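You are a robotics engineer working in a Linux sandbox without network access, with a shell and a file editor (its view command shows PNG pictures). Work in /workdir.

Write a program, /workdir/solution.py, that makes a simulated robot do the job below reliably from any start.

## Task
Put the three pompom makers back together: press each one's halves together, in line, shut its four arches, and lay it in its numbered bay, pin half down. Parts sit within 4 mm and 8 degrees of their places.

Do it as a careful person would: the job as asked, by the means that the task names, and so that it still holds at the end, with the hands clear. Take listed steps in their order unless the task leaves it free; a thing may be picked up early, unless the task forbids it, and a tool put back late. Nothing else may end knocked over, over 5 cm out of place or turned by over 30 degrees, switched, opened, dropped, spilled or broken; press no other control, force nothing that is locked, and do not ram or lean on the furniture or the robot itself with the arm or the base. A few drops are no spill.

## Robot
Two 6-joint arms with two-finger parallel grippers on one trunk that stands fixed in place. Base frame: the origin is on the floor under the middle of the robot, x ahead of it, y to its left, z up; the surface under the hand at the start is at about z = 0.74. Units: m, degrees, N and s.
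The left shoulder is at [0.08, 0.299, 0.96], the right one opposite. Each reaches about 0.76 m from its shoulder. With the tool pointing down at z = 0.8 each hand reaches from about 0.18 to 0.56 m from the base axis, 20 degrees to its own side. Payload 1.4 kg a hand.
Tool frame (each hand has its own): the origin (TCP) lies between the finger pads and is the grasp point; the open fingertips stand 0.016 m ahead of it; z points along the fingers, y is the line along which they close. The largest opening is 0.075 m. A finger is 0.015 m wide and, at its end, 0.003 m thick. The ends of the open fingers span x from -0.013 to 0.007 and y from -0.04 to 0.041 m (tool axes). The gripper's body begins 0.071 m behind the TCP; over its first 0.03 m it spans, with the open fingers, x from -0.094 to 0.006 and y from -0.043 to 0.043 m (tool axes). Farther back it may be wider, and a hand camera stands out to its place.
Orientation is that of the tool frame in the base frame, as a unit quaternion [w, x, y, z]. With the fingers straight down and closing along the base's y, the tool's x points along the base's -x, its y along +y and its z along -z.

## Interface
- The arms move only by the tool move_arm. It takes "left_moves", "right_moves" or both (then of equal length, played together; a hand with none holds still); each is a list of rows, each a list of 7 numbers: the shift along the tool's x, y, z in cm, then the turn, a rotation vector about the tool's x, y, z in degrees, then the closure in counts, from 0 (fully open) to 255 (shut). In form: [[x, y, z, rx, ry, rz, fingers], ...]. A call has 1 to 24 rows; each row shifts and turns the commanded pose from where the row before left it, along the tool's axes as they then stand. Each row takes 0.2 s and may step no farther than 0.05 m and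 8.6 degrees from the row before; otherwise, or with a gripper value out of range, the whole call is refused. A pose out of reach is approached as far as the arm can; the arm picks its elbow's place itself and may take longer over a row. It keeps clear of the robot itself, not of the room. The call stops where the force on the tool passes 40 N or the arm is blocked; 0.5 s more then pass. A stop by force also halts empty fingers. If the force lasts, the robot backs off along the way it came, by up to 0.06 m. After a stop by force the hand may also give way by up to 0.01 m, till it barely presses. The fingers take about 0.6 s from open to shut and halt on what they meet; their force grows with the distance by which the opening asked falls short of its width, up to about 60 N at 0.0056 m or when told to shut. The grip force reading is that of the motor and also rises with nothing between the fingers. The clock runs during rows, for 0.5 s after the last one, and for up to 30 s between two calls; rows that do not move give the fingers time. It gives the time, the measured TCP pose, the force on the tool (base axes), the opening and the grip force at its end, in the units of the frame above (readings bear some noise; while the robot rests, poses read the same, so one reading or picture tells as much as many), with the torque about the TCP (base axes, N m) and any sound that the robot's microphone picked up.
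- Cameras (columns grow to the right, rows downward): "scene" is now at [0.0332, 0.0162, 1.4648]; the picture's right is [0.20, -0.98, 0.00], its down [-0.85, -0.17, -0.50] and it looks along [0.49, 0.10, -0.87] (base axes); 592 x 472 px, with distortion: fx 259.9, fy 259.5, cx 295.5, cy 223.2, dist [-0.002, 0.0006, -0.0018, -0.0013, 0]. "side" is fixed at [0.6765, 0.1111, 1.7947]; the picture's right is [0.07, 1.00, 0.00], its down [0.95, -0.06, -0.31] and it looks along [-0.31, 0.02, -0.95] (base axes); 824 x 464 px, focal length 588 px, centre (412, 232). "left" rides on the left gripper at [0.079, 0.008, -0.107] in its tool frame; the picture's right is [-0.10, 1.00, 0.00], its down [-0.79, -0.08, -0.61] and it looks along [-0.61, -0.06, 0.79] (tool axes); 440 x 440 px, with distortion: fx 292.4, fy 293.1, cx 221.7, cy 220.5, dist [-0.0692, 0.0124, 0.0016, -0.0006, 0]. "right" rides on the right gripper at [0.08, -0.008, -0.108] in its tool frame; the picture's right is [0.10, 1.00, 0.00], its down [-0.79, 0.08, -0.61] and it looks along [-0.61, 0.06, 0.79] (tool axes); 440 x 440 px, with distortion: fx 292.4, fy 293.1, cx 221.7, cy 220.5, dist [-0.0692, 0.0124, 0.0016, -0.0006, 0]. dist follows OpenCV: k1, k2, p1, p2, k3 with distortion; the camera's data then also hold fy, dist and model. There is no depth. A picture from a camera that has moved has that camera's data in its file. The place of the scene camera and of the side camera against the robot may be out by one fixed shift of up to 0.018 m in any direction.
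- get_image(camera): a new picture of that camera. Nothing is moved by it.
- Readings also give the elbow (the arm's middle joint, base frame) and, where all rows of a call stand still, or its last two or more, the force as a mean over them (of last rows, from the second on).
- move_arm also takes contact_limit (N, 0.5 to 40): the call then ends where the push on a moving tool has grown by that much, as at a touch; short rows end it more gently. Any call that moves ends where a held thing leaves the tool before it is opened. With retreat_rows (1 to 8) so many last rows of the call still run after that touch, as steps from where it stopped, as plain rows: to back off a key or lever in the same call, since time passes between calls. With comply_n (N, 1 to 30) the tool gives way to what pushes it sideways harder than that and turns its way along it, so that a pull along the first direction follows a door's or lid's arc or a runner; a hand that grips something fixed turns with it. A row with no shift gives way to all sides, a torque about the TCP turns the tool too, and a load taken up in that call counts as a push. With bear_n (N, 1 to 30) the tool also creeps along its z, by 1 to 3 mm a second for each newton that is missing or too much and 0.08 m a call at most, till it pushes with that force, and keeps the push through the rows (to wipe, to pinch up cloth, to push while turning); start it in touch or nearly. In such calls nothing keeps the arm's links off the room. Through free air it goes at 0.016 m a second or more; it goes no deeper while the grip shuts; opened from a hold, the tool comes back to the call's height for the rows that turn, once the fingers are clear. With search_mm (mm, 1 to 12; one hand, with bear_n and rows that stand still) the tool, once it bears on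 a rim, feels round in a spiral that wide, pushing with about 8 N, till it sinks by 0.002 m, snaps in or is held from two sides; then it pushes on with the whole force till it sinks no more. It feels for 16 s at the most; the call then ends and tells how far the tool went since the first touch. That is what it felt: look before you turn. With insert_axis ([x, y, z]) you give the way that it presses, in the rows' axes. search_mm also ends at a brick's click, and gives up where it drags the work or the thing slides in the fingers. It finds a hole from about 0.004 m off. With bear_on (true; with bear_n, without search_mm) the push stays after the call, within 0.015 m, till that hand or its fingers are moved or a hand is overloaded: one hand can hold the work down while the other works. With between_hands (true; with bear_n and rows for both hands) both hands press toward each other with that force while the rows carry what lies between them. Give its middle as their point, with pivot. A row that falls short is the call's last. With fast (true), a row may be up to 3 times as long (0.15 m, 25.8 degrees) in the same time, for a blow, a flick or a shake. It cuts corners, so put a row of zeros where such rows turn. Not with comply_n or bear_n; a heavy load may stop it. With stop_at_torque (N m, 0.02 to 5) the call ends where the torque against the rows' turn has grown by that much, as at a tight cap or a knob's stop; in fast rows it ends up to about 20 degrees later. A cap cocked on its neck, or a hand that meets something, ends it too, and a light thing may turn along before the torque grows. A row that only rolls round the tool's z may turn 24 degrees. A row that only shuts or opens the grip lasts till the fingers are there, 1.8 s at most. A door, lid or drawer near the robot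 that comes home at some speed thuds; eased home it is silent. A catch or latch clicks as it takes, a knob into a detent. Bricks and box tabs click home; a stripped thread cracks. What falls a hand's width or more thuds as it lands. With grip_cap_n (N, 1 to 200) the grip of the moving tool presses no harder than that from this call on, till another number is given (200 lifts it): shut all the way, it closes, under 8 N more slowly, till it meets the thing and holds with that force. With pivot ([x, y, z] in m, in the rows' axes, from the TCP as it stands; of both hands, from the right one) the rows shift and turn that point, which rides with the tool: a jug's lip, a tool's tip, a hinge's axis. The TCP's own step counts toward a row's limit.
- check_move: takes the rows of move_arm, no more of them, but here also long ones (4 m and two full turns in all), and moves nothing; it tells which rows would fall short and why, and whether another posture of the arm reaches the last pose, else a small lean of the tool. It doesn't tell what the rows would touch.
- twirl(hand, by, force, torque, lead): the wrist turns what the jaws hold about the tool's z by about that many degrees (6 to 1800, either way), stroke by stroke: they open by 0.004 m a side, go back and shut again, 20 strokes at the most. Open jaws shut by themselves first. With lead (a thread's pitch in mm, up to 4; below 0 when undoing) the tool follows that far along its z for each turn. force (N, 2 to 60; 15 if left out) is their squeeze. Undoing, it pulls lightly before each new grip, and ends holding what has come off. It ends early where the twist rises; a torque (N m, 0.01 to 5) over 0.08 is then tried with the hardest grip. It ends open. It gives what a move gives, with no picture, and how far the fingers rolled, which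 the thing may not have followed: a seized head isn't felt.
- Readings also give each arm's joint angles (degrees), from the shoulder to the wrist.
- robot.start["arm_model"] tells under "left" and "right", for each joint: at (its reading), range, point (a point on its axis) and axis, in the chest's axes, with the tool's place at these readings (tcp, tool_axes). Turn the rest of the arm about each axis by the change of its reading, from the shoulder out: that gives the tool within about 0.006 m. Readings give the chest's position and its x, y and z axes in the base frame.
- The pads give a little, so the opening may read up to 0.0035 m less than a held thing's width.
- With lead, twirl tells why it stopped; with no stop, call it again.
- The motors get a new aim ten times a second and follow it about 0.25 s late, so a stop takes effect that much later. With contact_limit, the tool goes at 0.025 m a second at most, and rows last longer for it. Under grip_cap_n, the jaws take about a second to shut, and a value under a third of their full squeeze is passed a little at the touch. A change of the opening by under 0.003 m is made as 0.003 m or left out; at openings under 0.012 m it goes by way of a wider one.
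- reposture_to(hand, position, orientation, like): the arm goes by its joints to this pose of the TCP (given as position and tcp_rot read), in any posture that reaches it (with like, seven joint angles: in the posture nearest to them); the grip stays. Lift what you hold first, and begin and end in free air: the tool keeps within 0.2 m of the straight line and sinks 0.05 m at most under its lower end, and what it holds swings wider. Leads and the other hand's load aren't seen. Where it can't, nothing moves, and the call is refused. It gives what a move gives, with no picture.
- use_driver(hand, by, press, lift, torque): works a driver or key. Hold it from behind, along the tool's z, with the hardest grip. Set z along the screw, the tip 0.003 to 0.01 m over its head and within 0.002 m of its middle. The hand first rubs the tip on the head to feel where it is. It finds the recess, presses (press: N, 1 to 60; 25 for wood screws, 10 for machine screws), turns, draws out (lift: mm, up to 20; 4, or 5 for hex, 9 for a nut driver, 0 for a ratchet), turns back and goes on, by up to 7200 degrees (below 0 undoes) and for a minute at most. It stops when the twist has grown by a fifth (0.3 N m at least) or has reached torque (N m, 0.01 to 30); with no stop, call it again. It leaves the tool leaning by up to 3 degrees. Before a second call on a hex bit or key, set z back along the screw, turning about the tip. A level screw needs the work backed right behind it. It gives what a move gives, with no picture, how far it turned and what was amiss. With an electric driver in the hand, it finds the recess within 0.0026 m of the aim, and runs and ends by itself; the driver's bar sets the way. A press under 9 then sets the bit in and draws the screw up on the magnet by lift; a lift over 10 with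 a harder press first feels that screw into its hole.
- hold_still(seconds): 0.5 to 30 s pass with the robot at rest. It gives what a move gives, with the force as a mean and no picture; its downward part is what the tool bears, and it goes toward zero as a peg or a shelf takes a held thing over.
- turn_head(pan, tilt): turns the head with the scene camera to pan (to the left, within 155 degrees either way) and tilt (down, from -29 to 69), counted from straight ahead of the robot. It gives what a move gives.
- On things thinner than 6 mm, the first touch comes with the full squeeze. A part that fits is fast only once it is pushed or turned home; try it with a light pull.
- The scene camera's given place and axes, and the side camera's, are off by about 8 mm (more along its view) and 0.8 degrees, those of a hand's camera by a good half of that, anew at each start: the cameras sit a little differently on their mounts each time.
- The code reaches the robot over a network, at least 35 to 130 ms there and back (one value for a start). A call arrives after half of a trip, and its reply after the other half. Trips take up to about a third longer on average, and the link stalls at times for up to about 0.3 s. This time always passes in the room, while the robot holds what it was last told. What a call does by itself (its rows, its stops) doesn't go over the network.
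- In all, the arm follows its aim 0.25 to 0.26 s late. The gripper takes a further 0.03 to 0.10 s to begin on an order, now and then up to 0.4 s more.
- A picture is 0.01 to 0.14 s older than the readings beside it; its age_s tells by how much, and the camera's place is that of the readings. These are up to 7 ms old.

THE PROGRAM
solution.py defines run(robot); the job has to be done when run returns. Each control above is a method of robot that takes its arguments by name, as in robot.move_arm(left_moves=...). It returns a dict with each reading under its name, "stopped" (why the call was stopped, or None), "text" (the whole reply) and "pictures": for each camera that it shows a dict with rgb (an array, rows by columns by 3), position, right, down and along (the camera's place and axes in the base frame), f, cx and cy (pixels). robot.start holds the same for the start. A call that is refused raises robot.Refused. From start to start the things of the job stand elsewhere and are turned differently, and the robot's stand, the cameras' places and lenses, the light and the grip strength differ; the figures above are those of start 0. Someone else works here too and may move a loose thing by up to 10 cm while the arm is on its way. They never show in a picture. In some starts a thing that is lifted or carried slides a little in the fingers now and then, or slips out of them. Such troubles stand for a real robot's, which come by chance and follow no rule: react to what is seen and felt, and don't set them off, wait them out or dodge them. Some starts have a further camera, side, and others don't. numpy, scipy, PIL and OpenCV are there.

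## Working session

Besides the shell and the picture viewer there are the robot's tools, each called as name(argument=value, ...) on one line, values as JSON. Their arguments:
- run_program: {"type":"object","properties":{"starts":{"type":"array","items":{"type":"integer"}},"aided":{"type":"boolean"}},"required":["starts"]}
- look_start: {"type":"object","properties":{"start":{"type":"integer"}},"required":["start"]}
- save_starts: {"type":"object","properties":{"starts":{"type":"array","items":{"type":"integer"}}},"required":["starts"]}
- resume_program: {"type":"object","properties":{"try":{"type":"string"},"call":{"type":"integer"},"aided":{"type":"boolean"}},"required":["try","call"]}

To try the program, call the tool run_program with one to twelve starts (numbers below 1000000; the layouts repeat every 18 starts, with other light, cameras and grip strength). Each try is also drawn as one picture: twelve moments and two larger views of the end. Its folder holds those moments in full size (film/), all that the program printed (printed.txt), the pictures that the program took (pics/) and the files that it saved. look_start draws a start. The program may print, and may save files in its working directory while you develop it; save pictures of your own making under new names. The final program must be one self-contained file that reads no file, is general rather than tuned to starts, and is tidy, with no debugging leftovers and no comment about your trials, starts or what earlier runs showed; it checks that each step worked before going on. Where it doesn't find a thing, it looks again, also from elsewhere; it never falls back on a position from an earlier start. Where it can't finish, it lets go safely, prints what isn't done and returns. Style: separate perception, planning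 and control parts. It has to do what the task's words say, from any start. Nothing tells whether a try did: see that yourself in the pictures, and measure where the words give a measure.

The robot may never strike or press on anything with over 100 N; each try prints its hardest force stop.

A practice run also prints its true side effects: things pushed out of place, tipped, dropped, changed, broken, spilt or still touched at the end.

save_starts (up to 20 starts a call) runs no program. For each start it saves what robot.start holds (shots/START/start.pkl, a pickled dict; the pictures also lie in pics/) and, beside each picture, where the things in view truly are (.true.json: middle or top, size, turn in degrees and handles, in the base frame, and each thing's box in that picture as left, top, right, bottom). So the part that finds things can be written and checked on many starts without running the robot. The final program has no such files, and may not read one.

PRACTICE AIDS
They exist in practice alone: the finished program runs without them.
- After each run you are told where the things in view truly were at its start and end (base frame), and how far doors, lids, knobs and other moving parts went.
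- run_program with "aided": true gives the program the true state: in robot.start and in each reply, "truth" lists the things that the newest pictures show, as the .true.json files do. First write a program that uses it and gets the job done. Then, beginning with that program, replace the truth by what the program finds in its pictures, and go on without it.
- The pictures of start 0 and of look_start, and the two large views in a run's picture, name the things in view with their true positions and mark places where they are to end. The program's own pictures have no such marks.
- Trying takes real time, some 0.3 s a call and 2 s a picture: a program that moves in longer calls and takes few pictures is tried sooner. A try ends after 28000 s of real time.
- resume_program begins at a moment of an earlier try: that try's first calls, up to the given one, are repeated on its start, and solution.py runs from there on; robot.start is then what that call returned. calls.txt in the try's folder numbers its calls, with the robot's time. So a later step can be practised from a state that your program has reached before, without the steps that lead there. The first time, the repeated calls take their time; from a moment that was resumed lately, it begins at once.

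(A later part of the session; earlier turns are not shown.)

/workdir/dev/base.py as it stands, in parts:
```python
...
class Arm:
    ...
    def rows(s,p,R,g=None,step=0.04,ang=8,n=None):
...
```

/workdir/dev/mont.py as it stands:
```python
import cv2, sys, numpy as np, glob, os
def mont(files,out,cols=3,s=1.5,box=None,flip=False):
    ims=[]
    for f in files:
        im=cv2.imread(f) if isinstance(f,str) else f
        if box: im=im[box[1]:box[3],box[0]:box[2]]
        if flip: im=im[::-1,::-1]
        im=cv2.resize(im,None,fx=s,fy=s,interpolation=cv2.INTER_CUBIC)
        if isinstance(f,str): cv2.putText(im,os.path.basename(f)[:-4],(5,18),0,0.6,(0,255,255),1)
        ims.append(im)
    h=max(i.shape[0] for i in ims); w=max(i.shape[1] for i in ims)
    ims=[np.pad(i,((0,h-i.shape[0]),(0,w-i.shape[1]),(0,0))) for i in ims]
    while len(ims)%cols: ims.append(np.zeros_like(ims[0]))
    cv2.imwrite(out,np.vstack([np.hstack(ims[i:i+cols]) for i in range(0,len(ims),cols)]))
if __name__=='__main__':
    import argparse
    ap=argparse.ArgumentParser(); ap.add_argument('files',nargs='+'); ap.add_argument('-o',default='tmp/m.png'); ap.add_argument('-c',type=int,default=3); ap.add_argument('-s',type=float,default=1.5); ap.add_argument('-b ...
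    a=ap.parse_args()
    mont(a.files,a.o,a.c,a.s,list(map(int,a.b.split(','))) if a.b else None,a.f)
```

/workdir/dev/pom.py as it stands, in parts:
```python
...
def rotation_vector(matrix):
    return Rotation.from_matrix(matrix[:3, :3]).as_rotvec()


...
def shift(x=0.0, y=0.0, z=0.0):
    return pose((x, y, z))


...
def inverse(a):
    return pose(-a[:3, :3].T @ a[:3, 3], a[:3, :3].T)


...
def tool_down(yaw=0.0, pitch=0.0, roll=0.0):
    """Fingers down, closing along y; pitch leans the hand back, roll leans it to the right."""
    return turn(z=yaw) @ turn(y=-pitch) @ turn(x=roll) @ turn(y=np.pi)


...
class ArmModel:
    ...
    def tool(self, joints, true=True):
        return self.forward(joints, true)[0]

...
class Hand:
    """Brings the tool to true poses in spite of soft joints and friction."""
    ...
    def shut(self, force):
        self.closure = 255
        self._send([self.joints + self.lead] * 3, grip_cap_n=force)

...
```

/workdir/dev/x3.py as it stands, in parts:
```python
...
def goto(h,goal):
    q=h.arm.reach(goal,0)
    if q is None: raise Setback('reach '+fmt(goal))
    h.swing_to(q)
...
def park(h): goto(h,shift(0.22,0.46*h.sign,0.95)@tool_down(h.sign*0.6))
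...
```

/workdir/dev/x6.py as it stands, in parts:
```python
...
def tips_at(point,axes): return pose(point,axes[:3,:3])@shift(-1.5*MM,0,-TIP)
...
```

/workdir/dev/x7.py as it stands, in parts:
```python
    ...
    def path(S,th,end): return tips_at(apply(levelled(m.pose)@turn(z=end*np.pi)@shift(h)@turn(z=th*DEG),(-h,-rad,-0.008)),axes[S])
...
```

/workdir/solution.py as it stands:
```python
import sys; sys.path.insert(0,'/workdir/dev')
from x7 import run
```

resume_program(try="015_start0", call=118, aided=true)

```text
start 0: the program ran to its end; ended at 280 s after 64 calls; force stops 0; side effects: none; picture: runs/016_start0/film.png
truly, at the start (base frame, m): pin half middle [0.386, 0.203, 0.762], turned 8.0 degrees; pin half middle [0.441, 0.498, 0.762], turned -133.0 degrees; pin half middle [0.45, 0.344, 0.762], turned -1.0 degrees; socket half middle [0.346, -0.232, 0.757], turned 98.0 degrees; socket half middle [0.332, 0.008, 0.757], turned -83.0 degrees; socket half middle [0.477, -0.17, 0.757], turned -42.0 degrees; teal first upper arch middle [0.341, -0.057, 0.754], turned to 168.0 degrees (shut 0.0, open 180.0); teal second upper arch middle [0.322, 0.073, 0.754], turned to 170.0 degrees (shut 0.0, open 180.0); white first upper arch middle [0.339, -0.177, 0.754], turned to 166.0 degrees (shut 0.0, open 180.0); blue second upper arch middle [0.419, -0.121, 0.754], turned to 169.0 degrees (shut 0.0, open 180.0); work board middle [0.436, 0.07, 0.744], turned -90.0 degrees; white second lower arch middle [0.331, 0.196, 0.76], turned to 168.0 degrees (shut 0.0, open 180.0); blue second lower arch middle [0.374, 0.343, 0.761], turned to 170.0 degrees (shut 0.0, open 180.0); white first lower arch middle [0.44, 0.212, 0.76], turned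 to 172.0 degrees (shut 0.0, open 180.0); teal first lower arch middle [0.397, 0.449, 0.76], turned to 170.0 degrees (shut 0.0, open 180.0); maker holder middle [0.53, 0.067, 0.759], turned -90.0 degrees
truly, at the end (base frame, m): pin half middle [0.386, 0.203, 0.762], turned 8.0 degrees; pin half middle [0.351, 0.056, 0.762], turned 124.0 degrees; pin half middle [0.45, 0.344, 0.762], turned -1.0 degrees; socket half middle [0.346, -0.232, 0.757], turned 98.0 degrees; socket half middle [0.351, 0.056, 0.774], turned 124.0 degrees; socket half middle [0.477, -0.17, 0.757], turned -42.0 degrees; teal second upper arch middle [0.347, 0.049, 0.771], turned to 0.0 degrees (shut 0.0, open 180.0); teal first upper arch middle [0.355, 0.063, 0.771], turned to 0.0 degrees (shut 0.0, open 180.0); teal second lower arch middle [0.347, 0.049, 0.76], turned to 0.0 degrees (shut 0.0, open 180.0); teal first lower arch middle [0.355, 0.063, 0.76], turned to 0.0 degrees (shut 0.0, open 180.0); work board middle [0.436, 0.07, 0.744], turned -90.0 degrees; blue second upper arch middle [0.419, -0.121, 0.754], turned to 169.0 degrees (shut 0.0, open 180.0); maker holder middle [0.53, 0.067, 0.759], turned -90.0 degrees; white second lower arch middle [0.331, 0.196, 0.76], turned to 168.0 degrees (shut 0.0, open 180.0); white first upper arch middle [0.339, -0.177, 0.754], turned to 166.0 degrees (shut 0.0, open 180.0); white first lower arch middle [0.44, 0.213, 0.76], turned to 172.0 degrees (shut 0.0, open 180.0)
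truly, parts that move: teal first upper arch turns from 0 (shut) to 180 (open) degrees: 168 at the start, -0 to 168.2 on the way, 0 at the end; teal second upper arch turns from 0 (shut) to 180 (open) degrees: 170 at the start, -0 to 170.2 on the way, 0 at the end; white first upper arch turns from 0 (shut) to 180 (open) degrees: 166 at the start, 166 to 166 on the way, 166 at the end; blue second upper arch turns from 0 (shut) to 180 (open) degrees: 169 at the start, 169 to 169 on the way, 169 at the end; white second lower arch turns from 0 (shut) to 180 (open) degrees: 168 at the start, 168 to 168 on the way, 168 at the end; blue second lower arch turns from 0 (shut) to 180 (open) degrees: 170 at the start, 170 to 170 on the way, 170 at the end; white first lower arch turns from 0 (shut) to 180 (open) degrees: 172 at the start, 172 to 172 on the way, 172 at the end; teal first lower arch turns from 0 (shut) to 180 (open) degrees: 170 at the start, -0 to 170 on the way, 0 at the end
| -0.0 0.0 -0.0] [170.0, 169.1, 168.1, 170.2] [0.35, 0.054] 123.0 
123 down [-0.0 0.6 0.6 | 0.0 0.2 0.2] [-1.9 -1.1  1.4] H [-0.1 -0.0 -0.0 | -0.0 -0.0 -0.0] [170.0, 169.1, 168.1, 170.2] [0.35, 0.054] 123.0 
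126 140 [-0.6 2.3 -3.5 | -0.2 0.2 0.0] [ 5.   2.7 -1.5] H [-0.2 0.1 0.0 | -0.0 0.0 0.0] [170.0, 134.3, 168.1, 138.0] [0.35, 0.054] 123.0 
128 80 [1.1 -1.8 -1.9 | 0.3 -0.3 -0.1] [ 4.2  1.  -2.1] H [-0.2 0.1 0.0 | -0.0 0.0 0.0] [170.0, 90.7, 168.1, 97.9] [0.35, 0.054] 123.0 
130 30 [-3.2 -1.0 0.6 | -0.5 0.3 -0.1] [-3.2 -2.7  0.8] H [-0.3 0.1 0.0 | -0.0 0.0 -0.0] [170.0, 30.8, 168.1, 32.9] [0.35, 0.054] 123.0 
132 10 [1.7 -0.1 2.3 | 0.0 -0.4 0.0] [-1.3 -2.2  1.4] H [-0.3 0.2 0.0 | 0.0 -0.0 -0.1] [170.0, 0.0, 168.1, -0.0] [0.35, 0.054] 123.0 
134 0 [-0.4 -7.0 2.5 | -1.1 0.9 -0.3] [-3.5 -5.2  2.6] H [-0.3 0.3 -0.1 | 0.1 0.0 -0.1] [170.0, 0.0, 168.1, -0.0] [0.35, 0.054] 123.0 
136 -6 [-1.9 -10.1 3.0 | -1.4 1.4 -0.5] [-4.5 -6.5  3.6] H [-0.3 0.5 -0.2 | 0.1 0.0 -0.0] [170.0, 0.0, 168.1, -0.0] [0.35, 0.055] 124.0 
138 -12 [-3.6 -13.5 3.4 | -2.0 2.4 -0.7] [-1.7 -6.3  2.8] H [-0.4 1.2 -0.2 | 0.1 0.1 0.1] [170.0, 0.0, 168.1, -0.0] [0.351, 0.055] 124.0 
154 above [-0.2 1.4 -1.9 | 0.2 0.5 -0.0] [0.2 0.8 2.4] H [0.2 0.0 0.1 | 0.0 -0.1 0.1] [170.0, 0.0, 168.1, 0.0] [0.352, 0.056] 124.0 
156 down [-1.4 0.3 5.7 | 0.0 0.4 -0.1] [0.2 0.4 2.2] H [0.2 0.0 0.1 | 0.0 -0.1 0.1] [170.0, 0.0, 168.1, 0.0] [0.352, 0.056] 124.0 
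159 140 [-20.8 -41.4 4.6 | 0.1 0.5 -0.1] [ 0.6 -0.3  4.1] H [0.2 0.0 0.1 | 0.0 -0.1 0.1] [170.0, 0.0, 168.2, 0.0] [0.352, 0.056] 124.0 
161 80 [-2.7 -0.8 -0.7 | 0.3 -0.3 0.4] [-1.8  1.4  1.7] H [0.3 0.1 0.1 | 0.0 -0.1 0.1] [75.0, 0.0, 80.2, 0.0] [0.352, 0.056] 124.0 
163 30 [0.1 0.5 1.2 | 0.1 -0.1 0.3] [-1.6  0.6  2. ] H [0.3 0.2 0.1 | 0.1 -0.1 0.1] [21.6, 0.0, 25.3, 0.0] [0.352, 0.056] 124.0 
165 10 [0.1 0.4 0.9 | 0.2 -0.1 0.2] [-2.4  2.   2. ] H [0.3 0.2 0.1 | 0.1 -0.1 0.1] [-0.0, 0.0, 4.0, 0.0] [0.352, 0.056] 124.0 
167 0 [3.2 2.4 0.2 | -0.0 -0.7 0.5] [-3.1  2.6  3.6] H [0.3 0.2 0.1 | 0.1 -0.1 0.1] [-0.0, 0.0, -0.0, 0.0] [0.352, 0.056] 124.0 
169 -6 [5.4 4.3 0.2 | 0.6 -0.8 0.5] [0.5 2.3 0.9] H [0.2 0.2 0.1 | 0.0 -0.1 0.1] [-0.0, 0.0, -0.0, 0.0] [0.352, 0.056] 124.0 
171 -12 [7.6 5.7 -0.2 | 0.4 -1.1 1.0] [1.1 2.3 1.8] H [-0.1 -0.1 0.1 | -0.0 0.0 0.1] [-0.0, 0.0, -0.0, 0.0] [0.351, 0.056] 124.0 
182 r m agr 0.86 moved [0.9 4.8 1.7 | 0.5 -0.1 0.5] -> (350.0,53.6,17.0 yaw -55.2 tilt 0.4) [-1.  7. -0. -3.] True
[0.0, 0.0, 0.0, 0.0]
== state swept at call 182
```

```bash
cd /workdir/runs/016_start0; awk '/^#15[358] /,/^#15[469] /' calls_full.txt | grep -vE "^(right_(tcp|con|tor|fin|grip|elb)|chest|head|left_(grip|fin|tcp|tor))" | cut -c1-330; grep -n "heard" calls_full.txt | head; python ../../dev/mont.py pics/*15[479]_*.png pics/*171_side.png pics/*138_side.png pics/*123_side.png -o ../../tmp/m.png -c 3 -s 0.8; ls pics | grep png | tr '\n' ' '
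```

```text
#153 move_arm {'left_moves': 4} stopped=None
   clock: 250.5
left_position: [0.2837, 0.0799, 0.8163]
left_contact_force: [0.2, 0.8, 2.4]
left_joint angles: [25.6, 11.7, 0.0, 146.3, -6.7, 64.6, 50.3]
left_elbow: [0.126, 0.268, 1.218]
right_position: [0.3563, 0.0329, 0.8032]
right_joint angles: [33.8, 51.1, 0.0, 81.5, 39.8, 52.3, 16.8]
left joints allow a turn about the tool's z of: [180.0, -60.0]
#154 get_image {'camera': 'side'} stopped=None
#155 move_arm {'left_moves': 4} stopped=None
   clock: 252.1
left_position: [0.2826, 0.0787, 0.784]
left_contact_force: [0.2, 0.4, 2.2]
left_joint angles: [25.9, 19.9, 0.0, 148.0, -16.9, 64.6, 50.5]
left_elbow: [0.159, 0.2518, 1.208]
left hand out of reach, approached as far as the arm can: row 4 (row 4: the arm would meet the robot's body; short by 0.007 m and 0.0 degrees)
right_position: [0.3563, 0.0329, 0.8032]
right_joint angles: [33.8, 51.1, 0.0, 81.5, 39.8, 52.3, 16.8]
left joints allow a turn about the tool's z of: [0.0, -60.0]
#156 get_image {'camera': 'side'} stopped=None
#158 move_arm {'left_moves': 7} stopped=None
   clock: 253.4
left_position: [0.2827, 0.0794, 0.7829]
left_contact_force: [0.6, -0.3, 4.1]
left_joint angles: [25.7, 20.2, 0.0, 148.0, -17.0, 64.6, 50.4]
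left_elbow: [0.16, 0.252, 1.2079]
left hand out of reach, approached as far as the arm can: row 1 (row 1: the arm would meet the robot's body; short by 0.008 m and 1.0 degrees)
right_position: [0.3563, 0.0329, 0.8032]
right_joint angles: [33.8, 51.1, 0.0, 81.4, 39.8, 52.3, 16.8]
left joints allow a turn about the tool's z of: [0.0, -60.0]
#159 get_image {'camera': 'side'} stopped=None
150_side.png 154_side.png 156_side.png 157_right.png 159_side.png 161_side.png 163_side.png 166_side.png 168_side.png 170_side.png 172_side.png 173_right.png 189_side.png 191_side.png 192_left.png 194_side.png 197_side.png 199_side.png 201_side.png 203_side.png 205_side.png 207_side.png 208_left.png 219_right.png [ WARN:0@0.053] global loadsave.cpp:275 findDecoder imread_('pics/*171_side.png'): can't open/read file: check file path/integrity
Traceback (most recent call last):
  File "/workdir/runs/016_start0/../../dev/mont.py", line 19, in <module>
    mont(a.files,a.o,a.c,a.s,list(map(int,a.b.split(','))) if a.b else None,a.f)
    ~~~~^^^^^^^^^^^^^^^^^^^^^^^^^^^^^^^^^^^^^^^^^^^^^^^^^^^^^^^^^^^^^^^^^^^^^^^^
  File "/workdir/runs/016_start0/../../dev/mont.py", line 8, in mont
    im=cv2.resize(im,None,fx=s,fy=s,interpolation=cv2.INTER_CUBIC)
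cv2.error: OpenCV(4.12.0) /io/opencv/modules/imgproc/src/resize.cpp:4208: error: (-215:Assertion failed) !ssize.empty() in function 'resize'
```

```bash
cd /workdir; cat > dev/x8.py <<'E'
from x6 import *
import re
def check(robot,h,poses):
    P=[h.arm.tool(h.joints,False)]+poses; rows=[]
    for a,b in zip(P,P[1:]):
        s=inverse(a)@b; rows.append(np.r_[s[:3,3]*100,rotation_vector(s)/DEG].tolist()+[h.closure])
    return robot.check_move(**{h.side+'_moves':rows})['text']
def run(robot):
    robot=Rec(robot)
    L,R=Hand(robot,'left'),Hand(robot,'right'); L.partner,R.partner=R,L
    park(R); goto(L,shift(0.35,0.1,0.85)@tool_down()); L.shut(20); out=[]
    for y in (0.08,0.3):
      for z in (0.757,0.80,0.9):
        for yaw,pitch,roll in ((0,0,0),(20,0,-35),(45,0,-35),(0,0,-35),(-30,0,-35),(70,0,-35),(-90,0,0),(0,-20,0),(0,25,0),(-60,20,0)):
            if (y,z)!=(0.08,0.757) and (yaw,pitch,roll) not in ((0,0,0),(20,0,-35),(-90,0,0)): continue
            ax=tool_down(yaw*DEG,pitch*DEG,roll*DEG)
            t=check(robot,L,[tips_at((x,y,z),ax) for x in np.arange(0.36,0.13,-0.01)])
            m=re.search(r'row (\d+): ([^;]*); short by ([\d.]+)',t)
            print(y,z,(yaw,pitch,roll),(round(0.36-0.01*(int(m.group(1))-1)+float(m.group(3)),3),m.group(2)) if m else t[:80])
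    print(t[:600])
    goto(L,shift(0.3,0.3,0.9)@tool_down()); R.shut(20)
    c=np.array([0.36,0.0,0.85]); goto(R,tips_at(c,tool_down(20*DEG,0,35*DEG)))
    for roll in (0,10,20,35):
        ax=tool_down(20*DEG,0,-roll*DEG); n=np.array([-np.sin(20*DEG),np.cos(20*DEG),0])
        t=check(robot,L,[tips_at(c+n*d,ax) for d in np.arange(0.14,-0.09,-0.01)])
        m=re.search(r'row (\d+): ([^;]*); short by ([\d.]+)',t)
        print('hands',roll,(round(0.14-0.01*(int(m.group(1))-1)+float(m.group(3)),3),m.group(2)) if m else t[:80])
E
sed -i 's/from x[0-9a-z]* import/from x8 import/' solution.py
```

```text
(no output)
```

run_program(starts=[0])

```text
start 0: the program ran to its end; ended at 36 s after 37 calls; force stops 0; side effects: none; picture: runs/017_start0/film.png
truly, at the start (base frame, m): pin half middle [0.386, 0.203, 0.762], turned 8.0 degrees; pin half middle [0.441, 0.498, 0.762], turned -133.0 degrees; pin half middle [0.45, 0.344, 0.762], turned -1.0 degrees; socket half middle [0.346, -0.232, 0.757], turned 98.0 degrees; socket half middle [0.332, 0.008, 0.757], turned -83.0 degrees; socket half middle [0.477, -0.17, 0.757], turned -42.0 degrees; teal first upper arch middle [0.341, -0.057, 0.754], turned to 168.0 degrees (shut 0.0, open 180.0); teal second upper arch middle [0.322, 0.073, 0.754], turned to 170.0 degrees (shut 0.0, open 180.0); white first upper arch middle [0.339, -0.177, 0.754], turned to 166.0 degrees (shut 0.0, open 180.0); blue second upper arch middle [0.419, -0.121, 0.754], turned to 169.0 degrees (shut 0.0, open 180.0); work board middle [0.436, 0.07, 0.744], turned -90.0 degrees; white second lower arch middle [0.331, 0.196, 0.76], turned to 168.0 degrees (shut 0.0, open 180.0); blue second lower arch middle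 [0.374, 0.343, 0.761], turned to 170.0 degrees (shut 0.0, open 180.0); white first lower arch middle [0.44, 0.212, 0.76], turned to 172.0 degrees (shut 0.0, open 180.0); teal first lower arch middle [0.397, 0.449, 0.76], turned to 170.0 degrees (shut 0.0, open 180.0); maker holder middle [0.53, 0.067, 0.759], turned -90.0 degrees
truly, at the end (base frame, m): pin half middle [0.386, 0.203, 0.762], turned 8.0 degrees; pin half middle [0.441, 0.498, 0.762], turned -133.0 degrees; pin half middle [0.45, 0.344, 0.762], turned -1.0 degrees; socket half middle [0.346, -0.232, 0.757], turned 98.0 degrees; socket half middle [0.332, 0.008, 0.757], turned -83.0 degrees; socket half middle [0.477, -0.17, 0.757], turned -42.0 degrees; teal first upper arch middle [0.341, -0.057, 0.754], turned to 168.0 degrees (shut 0.0, open 180.0); teal second upper arch middle [0.322, 0.073, 0.754], turned to 170.0 degrees (shut 0.0, open 180.0); work board middle [0.436, 0.07, 0.744], turned -90.0 degrees; blue second lower arch middle [0.374, 0.343, 0.761], turned to 170.0 degrees (shut 0.0, open 180.0); blue second upper arch middle [0.419, -0.121, 0.754], turned to 169.0 degrees (shut 0.0, open 180.0); white second lower arch middle [0.331, 0.196, 0.76], turned to 168.0 degrees (shut 0.0, open 180.0); white first upper arch middle [0.339, -0.177, 0.754], turned to 166.0 degrees (shut 0.0, open 180.0); maker holder middle [0.53, 0.067, 0.759], turned -90.0 degrees; white first lower arch middle [0.44, 0.212, 0.76], turned to 172.0 degrees (shut 0.0, open 180.0); teal first lower arch middle [0.397, 0.449, 0.76], turned to 170.0 degrees (shut 0.0, open 180.0)
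truly, parts that move: teal first upper arch turns from 0 (shut) to 180 (open) degrees: 168 at the start, 168 to 168 on the way, 168 at the end; teal second upper arch turns from 0 (shut) to 180 (open) degrees: 170 at the start, 170 to 170 on the way, 170 at the end; white first upper arch turns from 0 (shut) to 180 (open) degrees: 166 at the start, 166 to 166 on the way, 166 at the end; blue second upper arch turns from 0 (shut) to 180 (open) degrees: 169 at the start, 169 to 169 on the way, 169 at the end; white second lower arch turns from 0 (shut) to 180 (open) degrees: 168 at the start, 168 to 168 on the way, 168 at the end; blue second lower arch turns from 0 (shut) to 180 (open) degrees: 170 at the start, 170 to 170 on the way, 170 at the end; white first lower arch turns from 0 (shut) to 180 (open) degrees: 172 at the start, 172 to 172 on the way, 172 at the end; teal first lower arch turns from 0 (shut) to 180 (open) degrees: 170 at the start, 170 to 170 on the way, 170 at the end
0.08 0.757 (0, 0, 0) (0.17, "the arm would meet the robot's body")
0.08 0.757 (20, 0, -35) (0.289, "the arm would meet the robot's body")
0.08 0.757 (45, 0, -35) (0.301, "the arm would meet the robot's body")
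0.08 0.757 (0, 0, -35) (0.262, "the arm would meet the robot's body")
0.08 0.757 (-30, 0, -35) (0.206, "the arm would meet the robot's body")
0.08 0.757 (70, 0, -35) (0.29, "the arm would meet the robot's body")
0.08 0.757 (-90, 0, 0) (0.208, "the arm would meet the robot's body")
0.08 0.757 (0, -20, 0) (0.156, "the arm would meet the robot's body")
0.08 0.757 (0, 25, 0) (0.315, "the arm would meet the robot's body")
0.08 0.757 (-60, 20, 0) (0.235, "the arm would meet the robot's body")
0.08 0.8 (0, 0, 0) (0.17, "the arm would meet the robot's body")
0.08 0.8 (20, 0, -35) (0.194, "the arm would meet the robot's body")
0.08 0.8 (-90, 0, 0) (0.186, "the arm would meet the robot's body")
0.08 0.9 (0, 0, 0) every row is in reach
0.08 0.9 (20, 0, -35) every row is in reach
0.08 0.9 (-90, 0, 0) every row is in reach
0.3 0.757 (0, 0, 0) (0.204, "the arm would meet the robot's body")
0.3 0.757 (20, 0, -35) (0.287, "the arm would meet the robot's body")
0.3 0.757 (-90, 0, 0) (0.208, "the arm would meet the robot's body")
0.3 0.8 (0, 0, 0) (0.226, "the arm would meet the robot's body")
0.3 0.8 (20, 0, -35) (0.205, "the arm would meet the robot's body")
0.3 0.8 (-90, 0, 0) (0.185, "the arm would meet the robot's body")
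0.3 0.9 (0, 0, 0) (0.196, "the arm would meet the robot's body")
0.3 0.9 (20, 0, -35) (0.228, "the arm would meet the robot's body")
0.3 0.9 (-90, 0, 0) (0.156, "the arm would meet the robot's body")
left hand would fall short: row 22, 23 (row 22: the arm would meet the robot's body; short by 0.006 m and 0.0 degrees; no clear posture reaches the last pose from here; it does with the tool turned by [0.0, 15.0, 0.0] degrees about the base axes)
hands 0 (0.021, 'the arm would meet the other arm')
hands 10 (-0.009, 'the arm would meet the other arm')
hands 20 (-0.041, 'the arm would meet the other arm')
hands 35 every row is in reach
```

```bash
cd /workdir; grep -c "out of reach" runs/013_start0/calls_full.txt; python - <<'E'
import sys;sys.path.insert(0,'dev')
from mont import mont
import cv2
ims=[]
for s in range(18):
    for c in ('left','right'):
        im=cv2.imread(f'shots/{s}/pics/000_{c}.png')[:330][::-1,::-1].copy(); cv2.putText(im,f'{s}{c[0]}',(5,30),0,1,(0,255,255),2); ims.append(im)
mont(ims,'tmp/m.png',6,0.62)
E
```

```text
2
```

View /workdir/tmp/m.png

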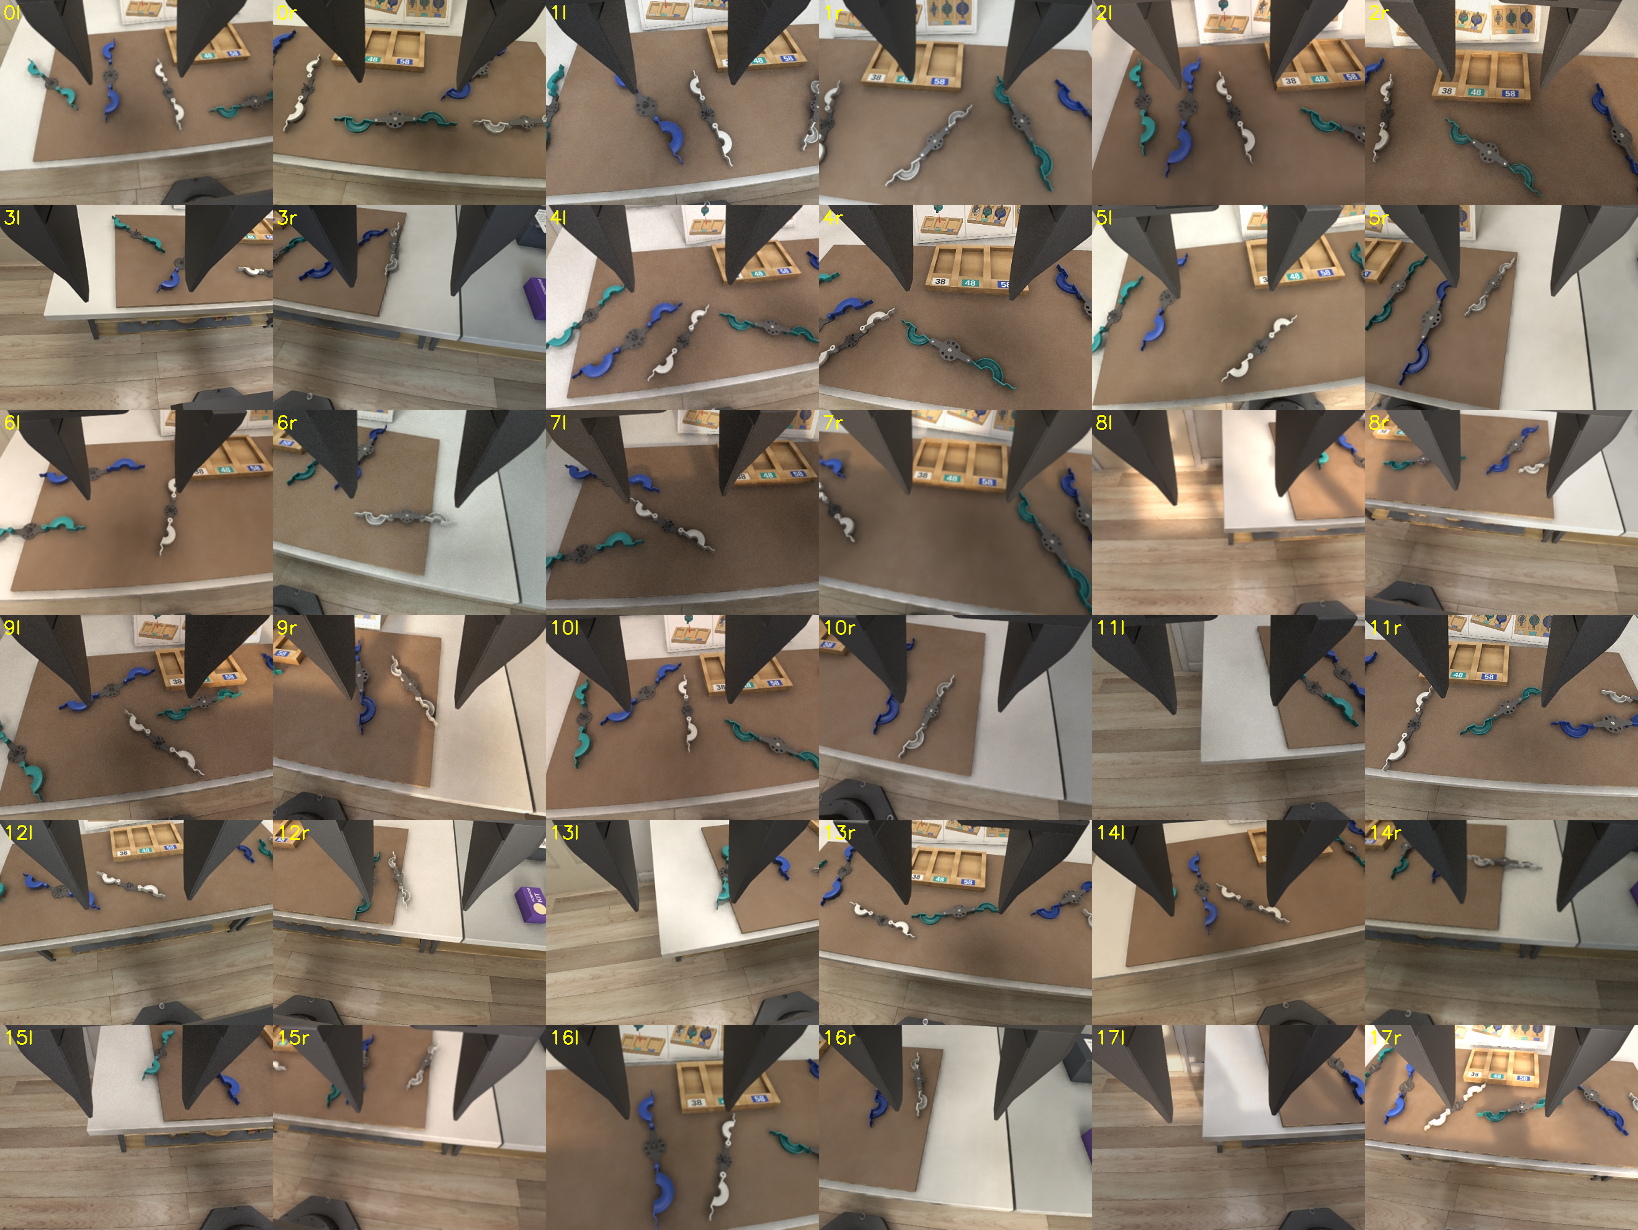

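```bash
cd /workdir; ls; ls src dev runs shots 2>/dev/null | head -150; wc -l src/*
```

```text
dev
pics
runs
shots
solution.py
src
start0
tmp
tools_view.py
dev:
__pycache__
base.py
build.py
calib.py
calib2.py
cam.py
dv.py
e1.py
fing.py
fing2.py
hold.py
kin.py
mont.py
plot.py
pom.py
refine.py
reinit.py
shape.py
tr.py
vis.py
x1.py
x2.py
x3.py
x4.py
x5.py
x6.py
x7.py
x8.py

runs:
002_start0
003_start0
004_start0
005_start0
006_start0
007_start4
008_start0
009_start0
010_start0
011_start0
012_start0
013_start0
014_start0
015_start0
016_start0
017_start0

shots:
0
1
10
11
12
13
14
15
16
17
2
3
4
5
6
7
8
9

src:
0_head.py
1_shapes.py
2_fit.py
3_find.py
4_calib.py
5_control.py
  102 src/0_head.py
  194 src/1_shapes.py
  234 src/2_fit.py
  118 src/3_find.py
  166 src/4_calib.py
  136 src/5_control.py
  950 total
```

```bash
cd /workdir; cat src/0_head.py src/1_shapes.py
```

```text
"""Reassembles three pompom makers and lays each in its numbered bay.

Parts of this file: geometry, shapes, perception, calibration, control, planning, job.
Lengths are in metres and angles in radians, unless a name or a comment says otherwise.
Poses are 4 x 4 matrices in the base frame.
"""
from dataclasses import dataclass
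from functools import lru_cache
from itertools import product

import cv2
import numpy as np
from scipy import sparse
from scipy.spatial.transform import Rotation

MM = 1e-3
DEG = np.pi / 180
SIZES = (38, 48, 58)
BOARD_TOP = 0.749
TIP = 0.016                     # fingertips ahead of the TCP
MAX_GAP = 0.075


class Setback(Exception):
    """A step did not work; the job looks again and tries anew."""


# =============================================================================================
# Geometry
# =============================================================================================

def rotation(vector):
    return cv2.Rodrigues(np.asarray(vector, float))[0]


def rotation_vector(matrix):
    return Rotation.from_matrix(matrix[:3, :3]).as_rotvec()


def pose(position=(0, 0, 0), axes=np.eye(3)):
    result = np.eye(4)
    result[:3, :3], result[:3, 3] = axes, position
    return result


def shift(x=0.0, y=0.0, z=0.0):
    return pose((x, y, z))


def turn(x=0.0, y=0.0, z=0.0):
    return pose(axes=rotation((x, y, z)))


def level(x, y, z, yaw):
    return shift(x, y, z) @ turn(z=yaw)


def inverse(a):
    return pose(-a[:3, :3].T @ a[:3, 3], a[:3, :3].T)


def apply(a, points):
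    return np.asarray(points, float) @ a[:3, :3].T + a[:3, 3]


def difference(a, b):
    """Shift and rotation vector, in base axes, that take pose a to pose b."""
    return np.r_[b[:3, 3] - a[:3, 3], rotation_vector(b[:3, :3] @ a[:3, :3].T)]


def displaced(a, change):
    return pose(a[:3, 3] + change[:3], rotation(change[3:6]) @ a[:3, :3])


def distance(a, b):
    return np.linalg.norm(a[:3, 3] - b[:3, 3])


def yaw_of(a):
    return np.arctan2(a[1, 0], a[0, 0])


def tilt_of(a):
    return np.arccos(np.clip(a[2, 2], -1, 1))


def levelled(a):
    return level(*a[:3, 3], yaw_of(a))


def wrap(angle, period=2 * np.pi):
    return (angle + period / 2) % period - period / 2


def polar(radius, angle):
    return np.stack([radius * np.cos(angle), radius * np.sin(angle)], -1)


def tool_down(yaw=0.0, pitch=0.0, roll=0.0):
    """Fingers down, closing along y; pitch leans the hand back, roll leans it to the right."""
    return turn(z=yaw) @ turn(y=-pitch) @ turn(x=roll) @ turn(y=np.pi)


# =============================================================================================
# Shapes (drawn in millimetres)
# =============================================================================================

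HUB, ARCH, STEEL, PRINT, WOOD, FINGER = range(6)
HALF_HEIGHT = 16 * MM           # a half's origin lies in the plane where the halves meet
PIN_LENGTH = 10 * MM
WIDE_OPEN = 169 * DEG
BAY_FLOOR, HOLDER_TOP = 7 * MM, 20.4 * MM
BAY_PLACE = {38: (9 * MM, 74 * MM), 48: (9 * MM, 10 * MM), 58: (9 * MM, -64 * MM)}


@dataclass(frozen=True)
class Mesh:
    """Triangles with a material and a link each; link k > 0 turns about hinges[k - 1]."""
    faces: np.ndarray
    material: np.ndarray
    link: np.ndarray
    hinges: np.ndarray


def build_mesh(pieces, hinges=()):
    counts = [len(faces) for faces, _, _ in pieces]
    return Mesh(np.concatenate([p[0] for p in pieces]) * MM, np.repeat([p[1] for p in pieces], counts),
                np.repeat([p[2] for p in pieces], counts), np.reshape(hinges, (-1, 3)) * MM)


def loft(rings, endless=False):
    """Outward-facing triangles between successive closed rings."""
    rings = np.asarray(rings, float)
    k, n, _ = rings.shape
    i, j = np.meshgrid(np.arange(k if endless else k - 1), np.arange(n), indexing="ij")
    a, b, c, d = i * n + j, i * n + (j + 1) % n, (i + 1) % k * n + (j + 1) % n, (i + 1) % k * n + j
    corners = np.concatenate([np.stack([a, b, c], -1), np.stack([a, c, d], -1)])
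    faces = [rings.reshape(-1, 3)[corners.reshape(-1, 3)]]
    for ring in () if endless else (rings[0], rings[-1][::-1]):
        faces.append(np.stack([np.roll(ring, -1, 0), ring, np.broadcast_to(ring.mean(0), ring.shape)], 1))
    faces = np.concatenate(faces)
    return faces if np.linalg.det(faces).sum() > 0 else faces[:, ::-1]


def at_height(outline, z):
    return np.c_[outline, np.full(len(outline), z)]


def lathe(profile, x=0.0, sides=14):
    around = np.arange(sides) * 2 * np.pi / sides
    return loft([at_height(polar(radius, around) + (x, 0), z) for radius, z in profile])


def wall(xs, inner, outer, bottom, top):
    return loft([[(x, a, bottom), (x, b, bottom), (x, b, top), (x, a, top)]
                 for x, a, b in np.broadcast(xs, inner, outer)])


def block(low, high, cells):
    faces = []
    for k, (side, order) in product(range(3), ((high, 1), (low, -1))):
        i, j = (k + 1) % 3, (k + 2) % 3
        grid = np.full((cells[i] + 1, cells[j] + 1, 3), float(side[k]))
        grid[..., i] = np.linspace(low[i], high[i], cells[i] + 1)[:, None]
        grid[..., j] = np.linspace(low[j], high[j], cells[j] + 1)
        a, b, c, d = grid[:-1, :-1], grid[1:, :-1], grid[1:, 1:], grid[:-1, 1:]
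        both = np.concatenate([np.stack([a, b, c], 2), np.stack([a, c, d], 2)])
        faces.append(both.reshape(-1, 3, 3)[:, ::order])
    return np.concatenate(faces)


def hinge_reach(size):
    """From the middle of a maker to a hinge."""
    return (size / 2 + 10) * MM


def disc_width(size):
    return 0.746 * size * MM


def hub_faces(size):
    """One end of the bar and one side of the pierced disc."""
    h = hinge_reach(size) / MM
    width = np.r_[np.linspace(0.133 * size, 5.25, 9), 4.7, 3.15, 0.8]
    faces = [wall(np.r_[np.linspace(0, h, 9), h + 2.4, h + 4.2, h + 5.25], -width, width, 0, 3)]
    for first, middle, last in ((10, 50, 70), (70, 90, 110), (110, 130, 170)):
        around = np.linspace(first, last, 13) * DEG
        rim = polar(size * (0.373 - 0.0175 * (1 - np.abs(np.cos(6 * around))) ** 1.5), around)
        rim = np.r_[rim, rim[-1:] * 0.75, rim[-1:] * 0.5, [[0, 0]], rim[:1] * 0.5, rim[:1] * 0.75]
        centre = polar(0.258 * size, middle * DEG)
        hole = centre + 0.056 * size * (rim - centre) / np.linalg.norm(rim - centre, axis=1)[:, None]
        rings = [at_height(rim, 0.4), at_height(rim, 2.55), at_height(hole, 2.55), at_height(hole, 0.4)]
        faces.append(loft(rings, endless=True))
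    return np.concatenate(faces)


def arch_faces(size):
    """A shut arch: the trough, the arm to the hinge at +x, the barrel and the catch."""
    h, outer, inner = hinge_reach(size) / MM, size / 2 + 0.58, 0.198 * size
    across = polar(1, np.linspace(0, np.pi, 11)).round(9)
    across = np.sign(across) * np.abs(across) ** 0.35
    profile = np.r_[across * ((outer - inner) / 2, 7.55), across[::-1] * ((outer - inner) / 2 - 2.1, 6.55)]
    profile += (outer + inner) / 2, 8.3
    trough = loft([np.c_[polar(profile[:, 0], a) + (0, 0.52), profile[:, 1]] for a in np.linspace(0, np.pi, 17)])
    catch_x = np.r_[np.linspace(inner, h - 6.3, 5), h + np.array([-3.5, 0.5, 4.8, 9.9])]
    catch_y = np.r_[[0.62] * 5, 4.9, 5.5, 4.65, 6.8]
    catch = wall(catch_x, catch_y, catch_y + np.r_[[2.3] * 5, [1.7] * 4], 3.8, 15.35)
    arm = wall(np.linspace(-h, -inner, 6), 0.62, 2.92, 3.8, 15.35)
    return np.concatenate([trough, catch, arm, lathe([(4.95, 3.8), (4.95, 15.35)], -h)]) * (-1, -1, 1)


def half_pieces(size, socket, first_link=1):
    h = hinge_reach(size) / MM
    pieces = [(lathe([(6.4, 2.9), (5, 5.5), (3.65, 16)]), HUB, 0), (lathe([(3.5, -0.05), (3.5, 0.1)], sides=8), PRINT, 0)]
    if not socket:
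        pieces.append((lathe([(1.35, 16), (1.35, 24.3), (0.7, 25.3)], sides=8), STEEL, 0))
    for link, sign in enumerate((1, -1), first_link):
        pieces += [(hub_faces(size) * (sign, sign, 1), HUB, 0), (arch_faces(size) * (sign, sign, 1), ARCH, link),
                   (lathe([(2, -0.2), (2, 16.05)], sign * h, 10), STEEL, 0)]
    if socket:
        return [(((0, 0, 16) + faces * (1, 1, -1))[:, ::-1], material, link) for faces, material, link in pieces]
    return [(faces - (0, 0, 16), material, link) for faces, material, link in pieces]


@lru_cache(None)
def part_mesh(size, kind):
    """A "pin" half, a "socket" half or a whole "maker". An arch's angle is 0 when shut."""
    h = hinge_reach(size) / MM
    hinges = [(h, 0, 0), (-h, 0, 0)]
    if kind == "maker":
        return build_mesh(half_pieces(size, False) + half_pieces(size, True, 3), hinges * 2)
    return build_mesh(half_pieces(size, kind == "socket"), hinges)


@lru_cache(None)
def holder_mesh():
    top, floor, pieces, edge = HOLDER_TOP / MM, BAY_FLOOR / MM, [], 107
    for number, size in enumerate(SIZES):
        x, y = np.divide(BAY_PLACE[size], MM)
        near, far, right, left = x - size / 2 - 23.1, x + size / 2 + 23.1, y - size / 2 - 2.3, y + size / 2 + 2.3
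        pieces += [(block((-69, left, 0), (69, edge, top), (8, 1, 2)), WOOD, 0),
                   (block((-69, right, 0), (near, left, top), (2, 3, 2)), WOOD, 0),
                   (block((far, right, 0), (69, left, top), (1, 3, 2)), WOOD, 0),
                   (block((near, right, 0), (far, left, floor), (8, 5, 1)), HUB, 0),
                   (block((-65.6, y - 18.1, top), (-47.2, y + 18.1, top + 0.1), (4, 6, 1)), ARCH + number, 0)]
        edge = right
    return build_mesh(pieces + [(block((-69, -107, 0), (69, edge, top), (8, 1, 2)), WOOD, 0)])


def finger_mesh(gap):
    """The two wedge-shaped fingers in the tool frame."""
    z = np.r_[16, 15, 13, 10, np.linspace(5, -50, 12)]
    rounding = np.r_[4.45, 2.2, 0.7, [0] * 13]
    front = np.interp(z, (-50, 16), (10.6, 8.2)) - rounding
    back = np.interp(z, (-50, 16), (-51.6, -5.25)) + rounding
    thick = np.interp(z, (-50, -20, 0, 13, 16), (19, 7.4, 3.35, 2.05, 0.4))
    one = loft([[(a, 0, h), ((2 * a + b) / 3, 0, h), ((a + 2 * b) / 3, 0, h), (b, 0, h), (b, t, h), (a, t, h), (a, t / 2, h)]
                for a, b, t, h in zip(front, back, thick, z)]) + (0, gap / MM / 2, 0)
    return build_mesh([(one, FINGER, 0), ((one * (1, -1, 1))[:, ::-1], FINGER, 0)])


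def box_corners(xs, ys, zs):
    return np.array(list(product(xs, ys, zs)), float) * MM


class Body:
    """A mesh at a pose, with the angles of its arches."""

    def __init__(self, mesh, place, angles=()):
        self.mesh, self.pose, self.angles = mesh, place.copy(), np.array(angles, float)

    def at(self, place):
        return Body(self.mesh, place, self.angles)

    def faces(self):
        faces = self.mesh.faces.copy()
        for link, (angle, hinge) in enumerate(zip(self.angles, self.mesh.hinges), 1):
            own = self.mesh.link == link
            faces[own] = (faces[own] - hinge) @ rotation((0, 0, angle)).T + hinge
        return apply(self.pose, faces)

    def motion(self, points, links):
        """How points on these links move with shift, rotation and arch angles."""
        rates = np.zeros((len(points), 6 + len(self.angles), 3))
        rates[:, :3] = np.eye(3)
        rates[:, 3:6] = np.cross(np.eye(3), (points - self.pose[:3, 3])[:, None])
        for link, hinge in enumerate(apply(self.pose, self.mesh.hinges), 1):
            rates[links == link, 5 + link] = np.cross(self.pose[:3, 2], points[links == link] - hinge)
        return rates

    def change_from(self, other):
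        return np.r_[difference(other.pose, self.pose), self.angles - other.angles]

    def changed(self, change):
        return Body(self.mesh, displaced(self.pose, change), self.angles + change[6:])
```

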